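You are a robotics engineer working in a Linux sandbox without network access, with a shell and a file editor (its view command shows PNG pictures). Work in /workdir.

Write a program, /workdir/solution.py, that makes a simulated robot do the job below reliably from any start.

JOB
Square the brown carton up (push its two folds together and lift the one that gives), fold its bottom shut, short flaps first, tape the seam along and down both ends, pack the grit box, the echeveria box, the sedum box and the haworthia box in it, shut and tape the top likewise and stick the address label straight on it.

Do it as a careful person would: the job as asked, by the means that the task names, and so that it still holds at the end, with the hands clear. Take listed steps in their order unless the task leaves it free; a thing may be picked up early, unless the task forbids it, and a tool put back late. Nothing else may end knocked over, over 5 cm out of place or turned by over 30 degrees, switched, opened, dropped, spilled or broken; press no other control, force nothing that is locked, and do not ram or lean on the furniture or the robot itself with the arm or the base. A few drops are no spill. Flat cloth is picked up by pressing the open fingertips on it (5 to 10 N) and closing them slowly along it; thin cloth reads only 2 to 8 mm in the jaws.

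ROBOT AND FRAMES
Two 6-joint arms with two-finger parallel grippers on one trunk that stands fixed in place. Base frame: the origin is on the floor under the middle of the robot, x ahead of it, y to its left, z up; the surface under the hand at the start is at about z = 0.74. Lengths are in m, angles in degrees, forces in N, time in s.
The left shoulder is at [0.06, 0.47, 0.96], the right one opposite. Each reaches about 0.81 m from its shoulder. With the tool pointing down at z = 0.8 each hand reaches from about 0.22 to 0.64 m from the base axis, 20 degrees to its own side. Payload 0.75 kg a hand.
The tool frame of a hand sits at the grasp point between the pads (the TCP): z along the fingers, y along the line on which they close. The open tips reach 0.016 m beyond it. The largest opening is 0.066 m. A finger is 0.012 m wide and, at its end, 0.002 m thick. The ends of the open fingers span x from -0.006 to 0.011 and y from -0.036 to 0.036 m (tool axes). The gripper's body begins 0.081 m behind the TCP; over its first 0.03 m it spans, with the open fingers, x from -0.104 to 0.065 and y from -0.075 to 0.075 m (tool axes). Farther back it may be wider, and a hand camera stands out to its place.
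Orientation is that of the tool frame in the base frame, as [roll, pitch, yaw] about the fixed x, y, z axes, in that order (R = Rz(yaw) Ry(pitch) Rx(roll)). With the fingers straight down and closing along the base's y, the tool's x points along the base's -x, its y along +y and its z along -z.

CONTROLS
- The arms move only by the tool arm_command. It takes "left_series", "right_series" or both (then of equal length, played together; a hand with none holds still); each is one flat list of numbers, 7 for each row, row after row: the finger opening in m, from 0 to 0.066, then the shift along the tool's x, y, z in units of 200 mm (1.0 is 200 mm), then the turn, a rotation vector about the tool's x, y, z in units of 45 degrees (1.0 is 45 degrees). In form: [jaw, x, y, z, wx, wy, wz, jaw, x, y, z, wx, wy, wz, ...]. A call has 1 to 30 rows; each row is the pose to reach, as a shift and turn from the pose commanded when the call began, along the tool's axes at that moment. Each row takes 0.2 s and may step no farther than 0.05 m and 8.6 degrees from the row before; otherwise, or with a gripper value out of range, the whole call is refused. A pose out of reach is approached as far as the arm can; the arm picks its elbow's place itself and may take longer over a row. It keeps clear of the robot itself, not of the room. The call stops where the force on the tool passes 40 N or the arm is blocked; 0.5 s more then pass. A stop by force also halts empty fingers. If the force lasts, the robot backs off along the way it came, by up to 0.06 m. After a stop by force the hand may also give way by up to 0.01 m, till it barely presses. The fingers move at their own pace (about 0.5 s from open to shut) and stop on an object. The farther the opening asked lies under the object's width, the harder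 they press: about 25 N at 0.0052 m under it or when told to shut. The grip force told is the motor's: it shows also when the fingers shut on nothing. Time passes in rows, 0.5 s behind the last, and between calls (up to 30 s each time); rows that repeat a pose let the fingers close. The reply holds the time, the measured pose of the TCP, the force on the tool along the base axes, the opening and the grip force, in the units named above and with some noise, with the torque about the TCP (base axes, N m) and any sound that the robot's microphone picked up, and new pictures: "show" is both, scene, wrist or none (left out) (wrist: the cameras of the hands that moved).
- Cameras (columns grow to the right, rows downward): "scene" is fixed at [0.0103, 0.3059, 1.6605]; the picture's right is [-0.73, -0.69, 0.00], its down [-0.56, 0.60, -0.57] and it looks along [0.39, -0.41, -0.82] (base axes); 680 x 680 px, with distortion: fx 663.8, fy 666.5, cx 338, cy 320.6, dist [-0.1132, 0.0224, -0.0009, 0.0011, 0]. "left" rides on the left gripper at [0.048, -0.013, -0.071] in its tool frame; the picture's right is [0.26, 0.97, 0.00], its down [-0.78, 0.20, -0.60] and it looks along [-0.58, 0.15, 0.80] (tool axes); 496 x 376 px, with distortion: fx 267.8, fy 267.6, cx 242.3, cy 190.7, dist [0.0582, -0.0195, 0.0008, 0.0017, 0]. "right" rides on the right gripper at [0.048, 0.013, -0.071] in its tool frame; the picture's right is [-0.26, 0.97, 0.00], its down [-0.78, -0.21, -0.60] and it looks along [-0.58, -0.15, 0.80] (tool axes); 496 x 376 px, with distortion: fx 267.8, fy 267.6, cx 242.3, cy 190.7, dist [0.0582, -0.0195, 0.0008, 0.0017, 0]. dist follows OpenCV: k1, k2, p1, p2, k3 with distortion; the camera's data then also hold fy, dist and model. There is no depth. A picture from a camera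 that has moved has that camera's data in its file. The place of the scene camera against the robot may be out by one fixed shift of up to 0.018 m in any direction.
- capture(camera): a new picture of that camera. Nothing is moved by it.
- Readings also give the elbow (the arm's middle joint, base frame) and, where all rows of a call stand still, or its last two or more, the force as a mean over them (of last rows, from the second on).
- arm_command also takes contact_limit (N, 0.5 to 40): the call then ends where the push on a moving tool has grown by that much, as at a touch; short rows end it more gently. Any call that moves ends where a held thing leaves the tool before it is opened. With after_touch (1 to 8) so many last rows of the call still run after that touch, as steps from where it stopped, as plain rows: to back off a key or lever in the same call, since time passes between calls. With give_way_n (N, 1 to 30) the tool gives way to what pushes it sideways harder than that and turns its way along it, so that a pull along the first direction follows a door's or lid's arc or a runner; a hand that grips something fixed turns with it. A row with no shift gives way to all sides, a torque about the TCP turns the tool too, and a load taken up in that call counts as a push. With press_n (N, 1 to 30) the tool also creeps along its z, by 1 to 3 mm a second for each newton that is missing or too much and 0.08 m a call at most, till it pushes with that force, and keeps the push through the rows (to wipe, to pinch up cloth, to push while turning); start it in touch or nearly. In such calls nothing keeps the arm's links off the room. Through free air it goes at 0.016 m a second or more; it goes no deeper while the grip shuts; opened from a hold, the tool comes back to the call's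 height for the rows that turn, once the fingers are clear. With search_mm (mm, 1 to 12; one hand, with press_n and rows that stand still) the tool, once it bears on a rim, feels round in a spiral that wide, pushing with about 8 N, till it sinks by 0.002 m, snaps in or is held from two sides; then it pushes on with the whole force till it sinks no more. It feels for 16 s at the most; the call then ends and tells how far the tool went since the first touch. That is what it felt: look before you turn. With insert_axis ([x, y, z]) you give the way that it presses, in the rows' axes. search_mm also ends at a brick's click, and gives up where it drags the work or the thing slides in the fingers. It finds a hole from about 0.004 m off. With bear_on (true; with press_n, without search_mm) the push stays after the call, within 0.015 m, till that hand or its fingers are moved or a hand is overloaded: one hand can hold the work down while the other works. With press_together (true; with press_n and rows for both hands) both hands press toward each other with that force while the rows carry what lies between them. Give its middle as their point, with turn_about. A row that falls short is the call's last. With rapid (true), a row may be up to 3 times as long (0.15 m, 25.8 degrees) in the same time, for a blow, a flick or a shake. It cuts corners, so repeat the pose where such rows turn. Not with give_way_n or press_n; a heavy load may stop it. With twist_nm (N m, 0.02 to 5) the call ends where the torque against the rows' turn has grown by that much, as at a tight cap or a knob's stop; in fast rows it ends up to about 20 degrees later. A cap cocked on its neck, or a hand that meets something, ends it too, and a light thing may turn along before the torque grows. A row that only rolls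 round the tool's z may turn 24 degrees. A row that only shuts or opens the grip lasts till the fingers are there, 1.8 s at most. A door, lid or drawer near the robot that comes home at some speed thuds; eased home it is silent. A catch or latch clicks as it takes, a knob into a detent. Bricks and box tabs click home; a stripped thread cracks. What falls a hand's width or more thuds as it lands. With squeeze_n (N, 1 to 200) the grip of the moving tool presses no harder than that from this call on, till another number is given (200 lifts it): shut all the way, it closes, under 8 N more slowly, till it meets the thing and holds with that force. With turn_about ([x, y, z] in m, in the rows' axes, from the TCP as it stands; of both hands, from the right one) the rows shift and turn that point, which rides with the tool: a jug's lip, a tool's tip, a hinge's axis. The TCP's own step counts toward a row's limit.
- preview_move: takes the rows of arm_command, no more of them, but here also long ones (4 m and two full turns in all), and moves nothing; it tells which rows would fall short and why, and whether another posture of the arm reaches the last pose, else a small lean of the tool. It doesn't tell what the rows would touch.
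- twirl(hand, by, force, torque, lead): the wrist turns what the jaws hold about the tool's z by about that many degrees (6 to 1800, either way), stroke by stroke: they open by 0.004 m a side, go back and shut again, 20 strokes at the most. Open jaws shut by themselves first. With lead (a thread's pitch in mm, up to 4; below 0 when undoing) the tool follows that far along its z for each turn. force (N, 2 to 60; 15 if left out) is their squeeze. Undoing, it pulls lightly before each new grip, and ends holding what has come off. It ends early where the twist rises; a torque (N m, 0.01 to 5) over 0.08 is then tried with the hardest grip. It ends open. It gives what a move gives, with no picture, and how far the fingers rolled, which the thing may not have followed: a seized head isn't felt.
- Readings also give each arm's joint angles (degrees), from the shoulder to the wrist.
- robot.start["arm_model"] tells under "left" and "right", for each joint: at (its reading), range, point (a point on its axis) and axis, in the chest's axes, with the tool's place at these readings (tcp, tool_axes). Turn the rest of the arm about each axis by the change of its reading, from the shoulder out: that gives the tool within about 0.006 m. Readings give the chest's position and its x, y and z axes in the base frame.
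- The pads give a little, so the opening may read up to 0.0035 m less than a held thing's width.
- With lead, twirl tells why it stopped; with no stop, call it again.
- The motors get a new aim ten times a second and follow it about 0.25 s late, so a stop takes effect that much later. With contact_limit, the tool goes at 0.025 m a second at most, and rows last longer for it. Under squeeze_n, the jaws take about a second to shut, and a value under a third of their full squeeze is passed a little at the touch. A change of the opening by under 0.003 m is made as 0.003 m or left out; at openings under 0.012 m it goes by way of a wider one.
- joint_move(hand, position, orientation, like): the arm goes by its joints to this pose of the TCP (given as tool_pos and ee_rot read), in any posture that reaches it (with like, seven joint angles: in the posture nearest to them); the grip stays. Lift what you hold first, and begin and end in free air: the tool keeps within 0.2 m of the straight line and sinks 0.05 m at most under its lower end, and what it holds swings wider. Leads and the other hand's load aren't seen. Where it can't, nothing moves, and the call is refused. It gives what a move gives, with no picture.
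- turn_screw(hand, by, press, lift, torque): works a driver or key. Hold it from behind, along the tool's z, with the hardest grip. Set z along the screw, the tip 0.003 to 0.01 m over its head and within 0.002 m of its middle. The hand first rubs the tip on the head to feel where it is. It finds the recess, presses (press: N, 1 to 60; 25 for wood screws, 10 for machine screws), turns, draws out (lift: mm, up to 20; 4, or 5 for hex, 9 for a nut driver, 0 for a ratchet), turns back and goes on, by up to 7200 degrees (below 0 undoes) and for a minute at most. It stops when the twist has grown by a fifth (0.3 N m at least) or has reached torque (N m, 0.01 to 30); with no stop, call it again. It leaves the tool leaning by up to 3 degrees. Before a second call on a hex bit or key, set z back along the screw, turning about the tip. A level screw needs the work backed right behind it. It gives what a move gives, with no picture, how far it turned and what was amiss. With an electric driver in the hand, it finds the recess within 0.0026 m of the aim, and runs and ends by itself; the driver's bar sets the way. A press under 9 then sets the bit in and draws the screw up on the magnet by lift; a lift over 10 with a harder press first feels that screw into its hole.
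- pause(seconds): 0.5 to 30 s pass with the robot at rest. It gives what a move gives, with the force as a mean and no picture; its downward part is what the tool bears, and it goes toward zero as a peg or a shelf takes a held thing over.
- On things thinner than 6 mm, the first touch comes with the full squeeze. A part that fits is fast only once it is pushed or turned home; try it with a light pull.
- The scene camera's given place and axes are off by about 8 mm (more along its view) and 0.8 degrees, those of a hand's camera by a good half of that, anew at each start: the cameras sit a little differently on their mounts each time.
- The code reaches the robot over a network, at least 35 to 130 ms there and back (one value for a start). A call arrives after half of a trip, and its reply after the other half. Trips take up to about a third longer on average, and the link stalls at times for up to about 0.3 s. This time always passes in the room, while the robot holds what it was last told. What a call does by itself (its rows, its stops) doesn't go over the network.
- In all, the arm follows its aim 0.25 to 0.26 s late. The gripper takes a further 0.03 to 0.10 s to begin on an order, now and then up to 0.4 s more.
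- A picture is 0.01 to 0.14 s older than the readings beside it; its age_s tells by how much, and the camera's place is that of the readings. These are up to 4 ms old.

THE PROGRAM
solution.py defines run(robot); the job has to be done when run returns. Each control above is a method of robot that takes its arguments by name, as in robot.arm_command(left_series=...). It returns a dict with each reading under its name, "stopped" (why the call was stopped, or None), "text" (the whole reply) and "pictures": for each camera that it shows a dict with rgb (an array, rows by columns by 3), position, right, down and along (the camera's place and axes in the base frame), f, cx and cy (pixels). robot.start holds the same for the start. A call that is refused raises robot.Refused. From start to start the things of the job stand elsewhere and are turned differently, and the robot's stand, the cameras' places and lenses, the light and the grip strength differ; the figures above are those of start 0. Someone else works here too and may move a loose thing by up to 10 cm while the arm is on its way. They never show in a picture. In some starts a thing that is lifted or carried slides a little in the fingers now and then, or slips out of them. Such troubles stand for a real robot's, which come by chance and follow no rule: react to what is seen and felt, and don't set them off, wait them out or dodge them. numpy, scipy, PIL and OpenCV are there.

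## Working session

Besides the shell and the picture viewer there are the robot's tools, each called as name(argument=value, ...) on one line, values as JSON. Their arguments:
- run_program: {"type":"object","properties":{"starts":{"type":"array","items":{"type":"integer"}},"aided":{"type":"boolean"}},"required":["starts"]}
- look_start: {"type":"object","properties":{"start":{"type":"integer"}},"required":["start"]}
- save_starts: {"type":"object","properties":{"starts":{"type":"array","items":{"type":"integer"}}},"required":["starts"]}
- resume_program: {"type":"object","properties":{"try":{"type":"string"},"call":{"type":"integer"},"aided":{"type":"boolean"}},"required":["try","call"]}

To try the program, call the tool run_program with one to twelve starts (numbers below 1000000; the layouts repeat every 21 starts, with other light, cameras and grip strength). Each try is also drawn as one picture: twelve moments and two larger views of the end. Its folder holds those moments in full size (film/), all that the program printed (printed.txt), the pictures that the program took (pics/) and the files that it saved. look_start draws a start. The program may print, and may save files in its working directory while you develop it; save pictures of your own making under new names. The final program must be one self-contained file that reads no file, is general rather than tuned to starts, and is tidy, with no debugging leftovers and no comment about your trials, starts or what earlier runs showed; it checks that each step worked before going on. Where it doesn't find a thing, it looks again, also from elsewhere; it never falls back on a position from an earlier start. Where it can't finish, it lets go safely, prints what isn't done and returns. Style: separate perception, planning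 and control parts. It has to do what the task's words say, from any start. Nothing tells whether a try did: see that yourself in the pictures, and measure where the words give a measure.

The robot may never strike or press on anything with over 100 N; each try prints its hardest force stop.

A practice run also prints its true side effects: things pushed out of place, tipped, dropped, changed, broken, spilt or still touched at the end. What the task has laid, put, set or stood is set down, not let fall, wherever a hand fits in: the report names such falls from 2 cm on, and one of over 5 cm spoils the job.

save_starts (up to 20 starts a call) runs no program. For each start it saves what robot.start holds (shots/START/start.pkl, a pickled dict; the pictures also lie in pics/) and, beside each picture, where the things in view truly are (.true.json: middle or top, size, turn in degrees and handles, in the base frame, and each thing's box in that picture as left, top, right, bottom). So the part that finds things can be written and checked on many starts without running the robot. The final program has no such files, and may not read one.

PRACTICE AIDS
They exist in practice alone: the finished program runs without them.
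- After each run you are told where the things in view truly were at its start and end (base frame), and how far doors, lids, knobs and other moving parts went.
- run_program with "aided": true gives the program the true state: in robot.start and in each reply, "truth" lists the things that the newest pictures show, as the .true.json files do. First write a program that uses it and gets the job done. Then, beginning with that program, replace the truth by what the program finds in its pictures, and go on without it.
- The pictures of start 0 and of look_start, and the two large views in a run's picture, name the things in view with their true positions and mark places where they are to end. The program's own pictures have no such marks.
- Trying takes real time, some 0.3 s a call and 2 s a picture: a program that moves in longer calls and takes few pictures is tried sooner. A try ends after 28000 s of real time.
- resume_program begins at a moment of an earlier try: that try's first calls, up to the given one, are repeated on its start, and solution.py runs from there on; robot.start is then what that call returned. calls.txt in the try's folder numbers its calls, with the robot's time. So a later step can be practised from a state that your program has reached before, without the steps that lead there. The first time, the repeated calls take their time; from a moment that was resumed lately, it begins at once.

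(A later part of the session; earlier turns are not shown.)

```bash
cd /workdir && ls && wc -l src/* && cat tmp/e.py && cat go
```

```text
dev
go
lg
old
pics
py
runs
shots
solution.py
src
start0
tmp
    26 src/0_head.py
   194 src/1_geometry.py
   218 src/2a_camera.py
    94 src/2b_things.py
   144 src/2c_matching.py
   253 src/2d_finding.py
   205 src/3a_body.py
   442 src/3b_plans.py
   102 src/3c_boxes.py
   297 src/4_control.py
   711 src/5_job.py
  2686 total
DRY = ('073_start2/', 246)
def trial(robot):
    DEV.tries = 3
    if not DEV.dry and robot.start['time'] < 1: return flow(dev_new(robot))
    j = dev_resume(robot, '073_start2')
    j.base = Block(vec(0.437, -0.104, TABLE), rz(-81), np.zeros(3))
    flow(j, 1, 3)
#!/bin/sh
cd /workdir && python3 dev/build.py dev/harness.py tmp/e.py && python3 dev/dry.py $1 2>&1 | tail -${2:-8}
```

```bash
cd /workdir && cat src/5_job*
```

```text
# ----------------------------------------------------------------------------
# The job
# ----------------------------------------------------------------------------

def check(condition, trouble):
    if not condition:
        raise Failure(trouble)


class Worker:
    """Moving about, looking, and keeping track of the things."""

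    def __init__(self, robot):
        self.arms = Arms(robot, Calibration())
        self.scene = Scene()

    @property
    def things(self):
        return self.scene.things

    @property
    def carton(self):
        return self.scene.carton

    @property
    def rim(self):
        return self.scene.carton.rim

    def set_flaps(self, angles):
        self.scene.carton = self.carton.with_flaps(angles)

    def blocks(self, *without):
        unknown = [] if self.scene.table else [Block(vec(0.5, 0, 0.78), np.eye(3), vec(0.6, 1.6, 0.08))]
        return BACKDROP + unknown + self.scene.blocks(*without)

    def room(self, hand):
        return Room(self.blocks(), self.arms.spheres(OTHER[hand]))

    def idle(self, hands=HANDS):
        """Those of the hands that neither hold nor press on anything."""
        return [hand for hand in hands
                if not self.arms.load[hand].weight and not self.arms.goal(hand).push.any()]

    def reach(self, hand, way, *without, shoo=False):
        """Bring the hand to the start of the way, in the posture that follows it best.
        With `shoo`, the other hand makes room for it."""
        q, comfort = best_posture(hand, way)
        check(comfort > -9, f"the {hand} arm cannot follow its way from {np.round(way[0].p, 2)}")
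        if way[0].jaw != self.arms.goal(hand).jaw:
            self.arms.grip(hand, way[0].jaw, rows=1)
        other = self.arms.spheres(OTHER[hand])
        if shoo and Room([], other).gap(*self.arms.spheres(hand, q), table=False) < 0.02:
            self.park(OTHER[hand])
        self.arms.travel(hand, q, self.blocks(*without))

    def park(self, *hands):
        for hand in self.idle(hands or HANDS):
            if np.abs(self.arms.state[hand].q - PARKED[hand]).max() > 5:
                self.arms.travel(hand, PARKED[hand], self.blocks())

    def view_from(self, hand, goal):
        """The hand's view from a pose, in a list that is empty where there is no such pose."""
        if goal is None:
            return []
        self.reach(hand, [goal], shoo=True)
        return [self.arms.view(hand)]

    def look_at(self, target, aside=0):
        """Views of a place from the idle hands and from the scene camera."""
        views = []
        for hand in self.idle():
            room = Room(self.blocks()) if self.idle([OTHER[hand]]) else self.room(hand)
            views += self.view_from(hand, best_viewpoint(hand, target, aside, room))
        return views + [self.arms.view("scene")]

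    def overview(self, turn=0):
        """Views of the whole table."""
        views = []
        for hand, x, y, azimuth, dip, distance in OVERVIEWS:
            self.park(OTHER[hand])
            goal = viewpoint(vec(x, y, TABLE), azimuth + turn, dip, distance)
            if self.idle([hand]) and merit(hand, [goal], self.room(hand)) > 0:
                views += self.view_from(hand, goal)
        self.park()
        return views + [self.arms.view("scene")]

    def survey(self):
        """Calibrate the arms and the cameras, and find everything."""
        arms, scene = self.arms, self.scene
        self.park()
        views = [arms.view("scene")]
        for hand in HANDS:
            for q in SURVEY[hand]:
                arms.travel(hand, vec(*q), self.blocks())
                views.append(arms.view(hand))
            self.park(hand)
        check(arms.calibration.solve(views), "the pictures share too few features to calibrate by")
        arms.calibration.balance(views)
        for hand in HANDS:
            arms.rest_here(hand)
        views += self.overview()
        scene.table = find_table(views)
        for name in ("flat", "gun", "label", *reversed(BOX_SIZES)):
            if not scene.find(name, views):
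                self.search(name)

    def search(self, name):
        """Look for a thing round its last place, and then all over the table."""
        if name in self.things:
            views = self.look_at(self.things[name].centre)
            if self.scene.find(name, self.scene.uncluttered(views), 0.13):
                return
        for turn in (0, 25, -25):
            if self.scene.find(name, self.scene.uncluttered(self.overview(turn))):
                return
        raise Failure(f"the {name} cannot be found")

    def see_carton(self, *others):
        """Find the carton as it is thought to be, or in one of the other states."""
        for aside in (0, 30, -30):
            views = self.look_at(vec(*self.carton.pose[:2], TABLE + 0.1), aside)
            cover = self.scene.cover(views)
            carton, sureness = max((find_carton(cover, carton) for carton in (self.carton, *others)),
                                   key=lambda found: cover.score(found[0].plates()))
            if sureness > 1:
                self.scene.carton = carton
                self.scene.update(views)
                return views
        raise Failure("the carton cannot be found")

    def arrive(self, ways):
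        """Bring the hands to the starts of their ways, with an idle one out of the way."""
        for hand in HANDS:
            if hand not in ways:
                self.park(hand)
        for k, (hand, way) in enumerate(ways.items()):
            self.reach(hand, way, shoo=k == 0)

    def approach(self, name, **ways):
        """Bring the hands to their ways' starts and look at the thing from there.
        False if the thing is no longer where the ways were planned for."""
        self.arrive(ways)
        planned, cameras = self.things[name], (*HANDS, "scene") if name == "flat" else ways
        seen, sureness = self.scene.refit(name, self.scene.uncluttered(map(self.arms.view, cameras)))
        if sureness > 1 and is_near(pose_of(seen), pose_of(planned), 0.012, 5 if name == "flat" else 10):
            self.things[name] = planned if name == "flat" else seen
            return True
        self.search(name)
        if not is_near(pose_of(self.things[name]), pose_of(planned), 0.008, 3 if name == "flat" else 6):
            return False
        self.arrive(ways)
        return True

    def holds(self, hand, width):
        return width - 0.006 < self.arms.opening(hand) < min(width + 0.012, OPEN - 0.004)

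    def let_go(self, hand, *way, jaw=OPEN):
        self.arms.grip(hand, jaw)
        self.arms.load[hand] = Load()
        self.arms.end_trail(hand)
        self.arms.move(**{hand: [replace(goal, jaw=jaw) for goal in way]}, speed=0.1)
        self.arms.end_trail(hand)


class BoxSteps(Worker):
    """Putting boxes aside and packing them."""
    held_box = None         # the hand, the name and the grasp

    def boxes(self):
        return [name for name in BOX_SIZES if name in self.things]

    def take_box(self, hand, name, grasp):
        """Lift the box; False if it was not where it had been, or did not stay in the fingers."""
        arms = self.arms
        if not self.approach(name, **{hand: grasp.way(self.things[name])}):
            return False
        box = self.things[name]
        way = grasp.way(box)
        arms.move(**{hand: way}, speed=0.08)
        if arms.grip(hand, 0.0, BOX_SQUEEZE, 6) > box.size[1] - 0.008:
            held = grasp.held(box.size)
            arms.load[hand] = Load(1.2, held.centre, outline=held.lattice())
            self.held_box = hand, name, grasp
            arms.end_trail(hand)
            arms.move(**{hand: replace(way[0], jaw=0.0)}, speed=0.08)
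            arms.end_trail(hand)
            if self.holds(hand, box.size[1]):
                return True
        self.held_box = None
        self.let_go(hand, way[0])
        self.search(name)
        return False

    def put_box(self, way, jaw=OPEN):
        """Set the held box down at the way's end; False if it was lost before."""
        hand, name, _ = self.held_box
        arms, way, width = self.arms, [replace(goal, jaw=0.0) for goal in way], self.things[name].size[1]
        self.reach(hand, way, name)
        if self.holds(hand, width):
            arms.move(**{hand: way[:-1]}, speed=0.1)
            arms.move(**{hand: way[-1].shifted(-0.002 * UP)}, speed=0.05)
            check(arms.lag(hand)[2] > -0.015, f"the {name} box does not go down to its place")
        else:
            way = way[:1] * 2
        held, self.held_box = self.holds(hand, width), None
        self.let_go(hand, *way[-2::-1], jaw=jaw)
        return held

    def put_box_back(self):
        if self.held_box:
            _, name, grasp = self.held_box
            self.put_box(grasp.settled().way(self.things[name]))

    def transfer(self, name, spots, obstacles):
        """Take a box to the best of the rated spots; False if no hand can."""
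        plan = best_transfer(self.things[name], spots, Room(obstacles))
        if plan is not None and self.take_box(plan[0], name, plan[1]):
            if self.put_box(plan[1].settled().way(plan[2])):
                self.things[name] = plan[2]
            else:
                self.search(name)
        return plan is not None

    def put_one_aside(self, area):
        """Take one box out of the area, or from where the carton will bar it; False if none is there."""
        later = Carton("upright", pose_of(WORK_PLACE), 0, SPREAD_FLAPS).plates()
        for name in self.boxes():
            box, others = self.things[name], self.blocks(name, "flat", "carton")
            if (clash(area, [box], 0.005)
                    or not any(rated_grasps(hand, box, MOVING_GRASPS, Room(others + later))
                               for hand in HANDS)):
                for barred in (self.blocks(name, "flat") + area + later, self.blocks(name) + [box]):
                    if self.transfer(name, spare_spots(box, self.scene.table, Room(barred)),
                                     self.blocks(name)):
                        return True
        return False

    def clear(self, area):
        for _ in range(6):
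            if not clash(area, [self.things[name] for name in self.boxes()], 0.005):
                return
            self.put_one_aside(area)
        raise Failure("a box stays in the way")

    def pack(self, name):
        for _ in range(6):
            box, others = self.things[name], self.blocks(name)
            grasps = rated_grasps("right", box, PACKING_GRASPS, Room(others))
            if not grasps:
                check(self.transfer(name, handover_spots(box.size, self.scene.table, Room(others)), others)
                      or self.transfer(name, spare_spots(box, self.scene.table, Room(others)), others),
                      f"no hand can take the {name} box")
            elif self.take_box("right", name, grasps[0][1]):
                held = grasps[0][1].held(box.size)
                way = packing_way(self.rim, list(BOX_SIZES).index(name), held)
                self.put_box(way, box.size[1] + 0.008)
                if self.is_packed(name, way[-1].p + way[-1].R @ held.centre):
                    del self.things[name]
                    return
                self.search(name)
        raise Failure(f"the {name} box could not be packed")

    def is_packed(self, name, centre):
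        place = standing_at((*centre[:2], self.rim.yaw), self.things[name].size)
        if box_share([self.arms.view("right")], name, place) > 0.3:
            return True
        above = viewpoint(self.rim.at(0, 0, -0.05), self.rim.yaw + 90, 82, 0.28, 24)
        return box_share(self.view_from("right", above), name, place) > 0.2


class CartonSteps(BoxSteps):
    """Squaring, folding and turning the carton."""
    base = None             # where its lower wall lay when it opened

    def begin(self, **ways):
        """Bring the hands to the starts of their ways, and see that the carton has stayed."""
        self.arrive(ways)
        planned = self.carton.pose
        cover = self.scene.cover([self.arms.view(name) for name in (*ways, "scene")])
        seen, sureness = find_carton(cover, self.carton, rigid=True)
        if sureness < 1 or not is_near(seen.pose, planned, 0.012, 5):
            self.see_carton()
            check(is_near(self.carton.pose, planned, 0.008, 4), "the carton has moved")
            self.arrive(ways)

    def place_flat(self):
        """Clear the table's middle and draw the flat carton there."""
        effort = 0.02
        for _ in range(12):
            flat = self.things["flat"]
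            place = squaring_place(flat, gun_blocks(self.things["gun"]) + [feeder_of(self.things["label"])],
                                   [self.things[name] for name in self.boxes()], effort)
            if place is None:
                break
            if self.put_one_aside(squaring_lane(lower_wall(place)) + slide_track(flat, place) + WORK_AREA):
                continue
            if place is flat:
                return
            ways = sliding_ways(flat, place, Room(self.blocks("flat")))
            if self.approach("flat", **ways):
                for part, speed in ((slice(2), 0.1), (slice(2, 6), 0.03), (slice(6, 7), 0.1)):
                    self.arms.move(**{hand: way[part] for hand, way in ways.items()}, speed=speed, spin=12)
                self.things["flat"], effort = place, 2 * effort
                self.search("flat")
        raise Failure("there is no room to square the carton")

    def open_flat(self, jaw, force):
        """Push the folds together and lift the right one, if it gives."""
        arms = self.arms
        self.place_flat()
        base = lower_wall(self.things["flat"])
        legs = pushing_legs(base, jaw)
        whole = legs + [lifting_leg(base, jaw, (20, 55, 90)), dict(right=overbending_ways(base)[0])]
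        if not self.approach("flat", **{hand: goals_of(whole, hand) for hand in HANDS}):
            return
        arms.perform(legs)
        tips = [(arms.pose(hand).tip - base.centre) @ base.R for hand in HANDS]
        base = self.base = replace(base, centre=base.at((tips[0][0] + tips[1][0] - WIDTH) / 2, 0, 0))
        span = norm(tips[1] - tips[0])
        if span > FLAT[0] - 0.008:
            arms.move(**lifting_leg(base, jaw, (5, 6, 6.5, 7, 12, 20, 28), force))
        if 0.006 < span - norm(arms.pose("right").tip - arms.pose("left").tip) < 0.035:
            del self.things["flat"]
            self.raise_fold(base, 34)
        else:
            arms.move(left=fold_stop(base, 0, jaw), right=fold_pusher(base, 0.27, 0.012, 0), speed=0.03)
            arms.move(right=[fold_pusher(base, 0.285, z, 0) for z in (0.012, 0.09)], speed=0.06)
            arms.move(left=leaving_stop(arms.goal("left"), base), speed=0.08)
            self.search("flat")

    def raise_fold(self, base, start):
        """Begins with the hands at the folds and the carton open to the angle `start`."""
        arms, (bend, off) = self.arms, overbending_ways(base)
< truncated lines 334-380 >
...f.see_carton(lying)
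        check(self.carton.stance != "lying", "the carton does not stand")

    def centre_carton(self):
        """Slide the standing carton back to the work place, if it has left that."""
        place = pose_of(WORK_PLACE)
        if is_near(self.carton.pose, place, 0.022, 8):
            return
        self.clear(WORK_AREA)
        ways = {hand: shifting_way(hand, self.carton.pose, place, Room(self.blocks("carton")))
                for hand in HANDS}
        self.begin(**ways)
        self.arms.move(**ways, speed=0.04, spin=15)
        self.scene.carton = replace(self.carton, pose=place)
        self.see_carton()
        check(is_near(self.carton.pose, place, 0.025, 10), "the carton is not at the work place")

    def fold_short_flaps(self):
        if max(self.carton.flaps[FAR], self.carton.flaps[NEAR]) > 30:
            return
        self.centre_carton()
        arms, most = self.arms, 126 if self.carton.stance == "upright" else 135
        ways = {hand: short_flap_way(self.rim, hand, most) for hand in HANDS}
        self.begin(**ways)
        arms.move(**{hand: ways[hand][1] for hand in HANDS})
        arms.move(**{hand: ways[hand][2:-3] for hand in HANDS}, speed=0.06)
        arms.pause(10)
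        arms.move(**{hand: ways[hand][-3:] for hand in HANDS}, speed=0.06)
        self.set_flaps({RIGHT: 75, LEFT: 75})
        self.see_carton()
        check(min(self.carton.flaps[RIGHT], self.carton.flaps[LEFT]) > 50, "a short flap still stands up")

    def fold_far_flap(self):
        """Ends with the left hand holding that flap over the short ones."""
        arms, rim, start = self.arms, self.rim, self.carton.flaps[FAR]
        enter = [flap_pinch(rim, start, 0.05, back) for back in (0.07, 0)]
        fold = [flap_pinch(rim, angle, 0.0) for angle in np.linspace(start, 39, 5)]
        further = [flap_pinch(rim, angle, 0.0) for angle in (52, 65)]
        wedge = wedge_way(rim)[:3 if max(start, self.carton.flaps[NEAR]) < 30 else 1]
        self.begin(left=enter + fold + further, right=wedge)
        arms.move(left=enter, speed=0.06)
        arms.move(right=wedge, speed=0.06)
        check(arms.grip("left", 0.0) > 0.001, "the fingers have missed the far flap")
        arms.move(left=fold, speed=0.04, spin=20)
        arms.move(right=wedge[::-1], speed=0.08)
        arms.move(left=further, speed=0.04, spin=20)
        self.set_flaps({FAR: 65})

    def fold_near_flap(self):
        """Ends with the right hand holding that flap down, and the left one free."""
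        arms, rim, pinch = self.arms, self.rim, self.arms.goal("left")
        near = near_flap_way(rim, min(self.carton.flaps[NEAR], 55))
        self.reach("right", near, shoo=True)
        arms.move(right=near[1])
        if self.idle(["left"]):
            arms.move(right=near[2:-1], speed=0.05)
        else:
            arms.move(right=near[2:-1], left=[against(pinch, goal) for goal in near[2:-1]], speed=0.05)
            arms.move(left=flap_pinch(rim, 42, 0.0), spin=20)
            self.let_go("left", flap_pinch(rim, 42, 0.02, 0.07), jaw=0.02)
        self.set_flaps({FAR: 40, NEAR: 90})
        return near[-1]

    def fold_long_flaps(self):
        """Ends with the left hand holding both flaps down."""
        arms, taped, away = self.arms, self.carton.is_shut, None
        self.centre_carton()
        if not taped:
            if min(self.carton.flaps[FAR], self.carton.flaps[NEAR]) < 30:
                self.fold_far_flap()
            away = self.fold_near_flap()
        press = seam_press_way(self.rim)
        self.reach("left", press + steady_way(self.rim), shoo=True)
        arms.move(left=press, speed=0.08)
        if away:
            arms.move(right=away)
        self.set_flaps(dict.fromkeys(range(4), 90))
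        views = self.look_at(self.rim.at(0, 0, -0.03)) + [arms.view("left")]
        seen, sureness = find_carton(self.scene.cover(views), self.carton, rigid=taped)
        check(arms.lag("left")[2] > -0.012 and min(seen.flaps[FAR], seen.flaps[NEAR]) > 70,
              "the flaps do not lie flat")
        if sureness > 1:
            self.scene.carton = replace(self.carton, pose=seen.pose)

    def turn_over(self):
        if self.carton.stance != "bottom up":
            return
        self.centre_carton()
        self.clear(WORK_AREA)
        ways, before = turning_ways(self.rim, WORK_PLACE), self.carton
        self.begin(**{hand: [goal for way in ways.values() for goal in way[hand]] for hand in HANDS})
        for name, way in ways.items():
            self.arms.move(**way, speed=0.025 if name in ("clamp", "down") else 0.07, spin=30)
        self.scene.carton = Carton("upright", pose_of(WORK_PLACE))
        views = self.see_carton()
        if tape_share(views, self.rim, -1, np.linspace(0.065, 0.085, 4)) == 0:
            self.scene.carton = replace(before, pose=self.carton.pose)
            raise Failure("the carton has not turned over")

    def spread_flaps(self):
        self.centre_carton()
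        arms, ways = self.arms, {hand: spreading_way(self.rim, hand) for hand in HANDS}
        self.begin(**ways)
        arms.move(**{hand: ways[hand][1] for hand in HANDS}, speed=0.08)
        arms.lead(6, **{hand: ways[hand][2:-2] for hand in HANDS})
        arms.pause(5)
        arms.move(**{hand: ways[hand][-2:] for hand in HANDS}, speed=0.06)
        self.scene.carton = replace(self.carton, flaps=SPREAD_FLAPS)
        self.see_carton()
        check(self.carton.flaps[FAR] < -8 and self.carton.flaps[NEAR] < -25, "a long flap still stands up")


class SealingSteps(CartonSteps):
    """Taping and labelling."""
    held_gun = None         # in the tool's axes
    gun_home = None

    def take_gun(self):
        arms = self.arms
        for _ in range(4):
            if self.approach("gun", right=gun_lift(gun_grip(self.things["gun"]))[::-1]):
                up = gun_lift(gun_grip(self.things["gun"]))
                arms.move(right=up[::-1], speed=0.08)
                arms.grip("right", 0.0, rows=5)
                if self.holds("right", 0.022):
                    break
                self.let_go("right", *up[1:], jaw=0.045)
                self.search("gun")
        else:
            raise Failure("the fingers do not get hold of the tape gun")
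        self.gun_home = self.gun_home or self.things["gun"]
        self.hold_gun(gripped_gun())
        arms.end_trail("right")
        arms.move(right=[replace(goal, jaw=0.0) for goal in up], speed=0.04)

    def hold_gun(self, held):
        self.held_gun = held
        outline = np.vstack([block.lattice(0.07) for block in gun_blocks(held)])
        self.arms.load["right"] = Load(GUN_WEIGHT, held.at(*GUN_CENTRE), held.at(*ROLLER), outline)

    def check_gun(self):
        if not self.holds("right", 0.022):
            self.held_gun, self.arms.load["right"] = None, Load()
            raise Failure("the tape gun has left the hand")

    def see_held_gun(self):
        """Hold the gun up beside the carton and see how it sits in the fingers."""
        self.check_gun()
        self.arms.glide("right", gun_goal(self.held_gun, self.rim, *TAPING["bring"][0]), self.blocks("gun"))
        self.check_gun()
        views = [self.arms.view(name) for name in ("left", "scene")]
        held, sureness = find_held_gun(views, self.arms.pose("right"), gripped_gun())
        if sureness > 1:
            self.hold_gun(held)

    def roll(self, lane, stretch, speed=0.04):
        self.arms.move(right=gun_way(self.held_gun, lane, *TAPING[stretch]), speed=speed, spin=20)
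        self.check_gun()

    def roll_and_feel(self, lane, stretch):
        """Roll, and return the lane as it lies by the face that the roller has come to press on."""
        self.roll(lane, stretch)
        goal, moved = self.arms.goal("right"), 0.0
        along = unit(goal.push)
        for _ in range(3):
            step = np.clip(moved - self.arms.lag("right") @ along, -0.015, 0.02) - moved
            if abs(step) < 0.002:
                break
            moved += step
            self.arms.move(right=replace(goal, p=goal.p + moved * along), speed=0.03)
        self.check_roller()
        return replace(lane, centre=lane.centre + moved * along)

    def put_gun_back(self):
        if self.held_gun is None:
            return
        self.check_gun()
        arms, up = self.arms, gun_lift(replace(gun_grip(self.gun_home), jaw=0.0))
        for goal in (gun_goal(self.held_gun, self.rim, *TAPING["bring"][0]), up[-1]):
            arms.glide("right", goal, self.blocks("gun"))
        arms.move(right=up[:0:-1], speed=0.06)
        arms.lower("right", up[0].shifted(0.002 * UP))
        self.check_gun()
        self.let_go("right", *up[1:], jaw=0.045)
        self.things["gun"], self.gun_home, self.held_gun = self.gun_home, None, None

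    def check_roller(self):
        check(norm(self.arms.lag("right")) < 0.013, "the gun's roller has left its way")

    def roll_tape(self):
        """Begins with the left hand holding the flaps down."""
        arms, rim = self.arms, self.rim
        pressed, steady = arms.goal("left"), steady_way(rim)
        self.roll(rim, "bring", 0.12)
        lane = self.roll_and_feel(rim, "start")
        lane = self.roll_and_feel(lane, "climb")
        self.roll(lane, "first half")
        self.check_roller()
        arms.move(left=[pressed.shifted(0.02 * UP), pressed.shifted(rim.way(-0.02, 0.06, 0.03), jaw=0.0)]
                  + steady, speed=0.08)
        arms.leave_by("left", 0.04 * UP)
        lane = self.roll_and_feel(lane, "second half")
        for deeper in (0, 0.005):
            arms.heard = ""
            self.roll(replace(lane, centre=lane.at(deeper, 0, 0)), "descend", 0.025)
            if "rip" in arms.heard:
                break
        arms.heard = ""
        self.roll(lane, "cut")
        if "snap" not in arms.heard:
            self.roll(lane, "cut deeper")
        self.roll(lane, "leave", 0.1)
        arms.move(left=steady[::-1], speed=0.08)
        arms.trail.clear()

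    def bare_stretch(self):
        """Look where tape is missing; None if nowhere."""
        views = self.see_carton()
        views += self.view_from("right", end_viewpoint(self.rim, self.room("right")))
        for end, where in ((0, "along the seam"), (-1, "down the left end"), (1, "down the right end")):
            share = tape_share(views, self.rim, end)
            if share is not None and share <= 0.7:
                return where
        return None

    def seal(self):
        if self.carton.is_shut and not self.bare_stretch():
            return
        self.fold_long_flaps()
        self.take_gun()
        self.see_held_gun()
        try:
            self.roll_tape()
        except Failure:
            self.arms.leave_by("right", 0.08 * UP)
            raise
        self.put_gun_back()
        where = self.bare_stretch()
        check(not where, f"the tape does not run {where}")

    def take_label(self):
        """Peel the label off; returns the ways to go on by."""
        arms, room = self.arms, Room(self.blocks("label", "feeder", "carton"))
        self.park("right")
        self.search("label")
        self.park("right")
        ways = max((label_ways(self.things["label"], self.rim, roll) for roll in (-90, 90)),
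                   key=lambda ways: merit("left", sum(ways.values(), []), room))
        self.reach("left", sum(ways.values(), []))
        arms.move(left=ways["enter"], speed=0.06)
        arms.grip("left", 0.0, rows=5)
        arms.move(left=ways["peel"], speed=0.04)
        return ways

    def stick_label(self):
        self.centre_carton()
        arms, ways, rim = self.arms, self.take_label(), self.rim
        arms.move(left=ways["bring"], speed=0.08)
        arms.move(left=ways["lay"], speed=0.03)
        self.reach("right", [label_press(rim, 0.03, 0.03, rise=0.06), label_press(rim, -0.04, 0.03)])
        arms.move(right=[label_press(rim, 0.03, 0.03, rise=0.01), label_press(rim, 0.03, 0.03)], speed=0.05)
        arms.move(left=ways["leave"], speed=0.03)
        arms.end_trail("left")
        arms.move(right=[label_press(rim, x, 0.03, rise=rise) for x, rise in
                         ((0.03, 0.012), (0, 0.012), (0, 0), (0, 0.012), (-0.038, 0.012), (-0.038, 0),
                          (-0.038, 0.06))], speed=0.05)
        views, rim = self.see_carton(), self.rim
        label, sureness = find_label(views, poses_round(rim.at(0, LABEL_SIDE, 0), 0.04, 0.005,
                                                        rim.yaw - 90 + np.arange(-30, 31, 5)),
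                                     rim.centre[2] + CARD - TABLE)
        check(sureness > 1, "the label is not on the carton")
        if abs(wrap(label.yaw - rim.yaw, 180)) < 80:
            print("The label sits askew.")


class Job(SealingSteps):
    """The steps in their order, each tried again where it fails."""

    def steps(self):
        return [("find the things", self.survey),
                ("square the carton up", self.square),
                ("stand it bottom up", self.stand),
                ("fold the short bottom flaps", self.fold_short_flaps),
                ("shut and tape the bottom", self.seal),
                ("turn the carton over", self.turn_over),
                ("spread the top flaps", self.spread_flaps),
                *((f"pack the {name} box", partial(self.pack, name)) for name in BOX_SIZES),
                ("see where the carton stands", self.see_carton),
                ("fold the short top flaps", self.fold_short_flaps),
                ("shut and tape the top", self.seal),
                ("stick the label on", self.stick_label),
                ("take the hands away", self.park)]

    def withdraw(self):
        """Back out of whatever the hands are at, and put back what they hold."""
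        for action in (self.arms.retrace, self.put_box_back, self.put_gun_back, self.park):
            try:
                action()
            except Exception as failure:
                print(f"While backing out, {failure}.")

    def review(self):
        """See how things stand after a failure, with empty hands."""
        self.put_box_back()
        self.put_gun_back()
        if self.carton:
            self.see_carton()
        elif "flat" in self.things:
            self.search("flat")
        if self.gun_home:
            self.search("gun")

    def attempt(self, what, step, tries=4):
        for k in range(tries):
            self.arms.trail.clear()
            try:
                if k:
                    self.review()
                step()
                return True
            except Exception as failure:
                print(f"Could not {what}: {failure}.")
                self.withdraw()
        return False


def run(robot):
    job = Job(robot)
    steps = job.steps()
    while steps and job.attempt(*steps[0]):
        del steps[0]
    print("Not done: " + "; ".join(what for what, _ in steps) + "." if steps else "The job is done.")
```

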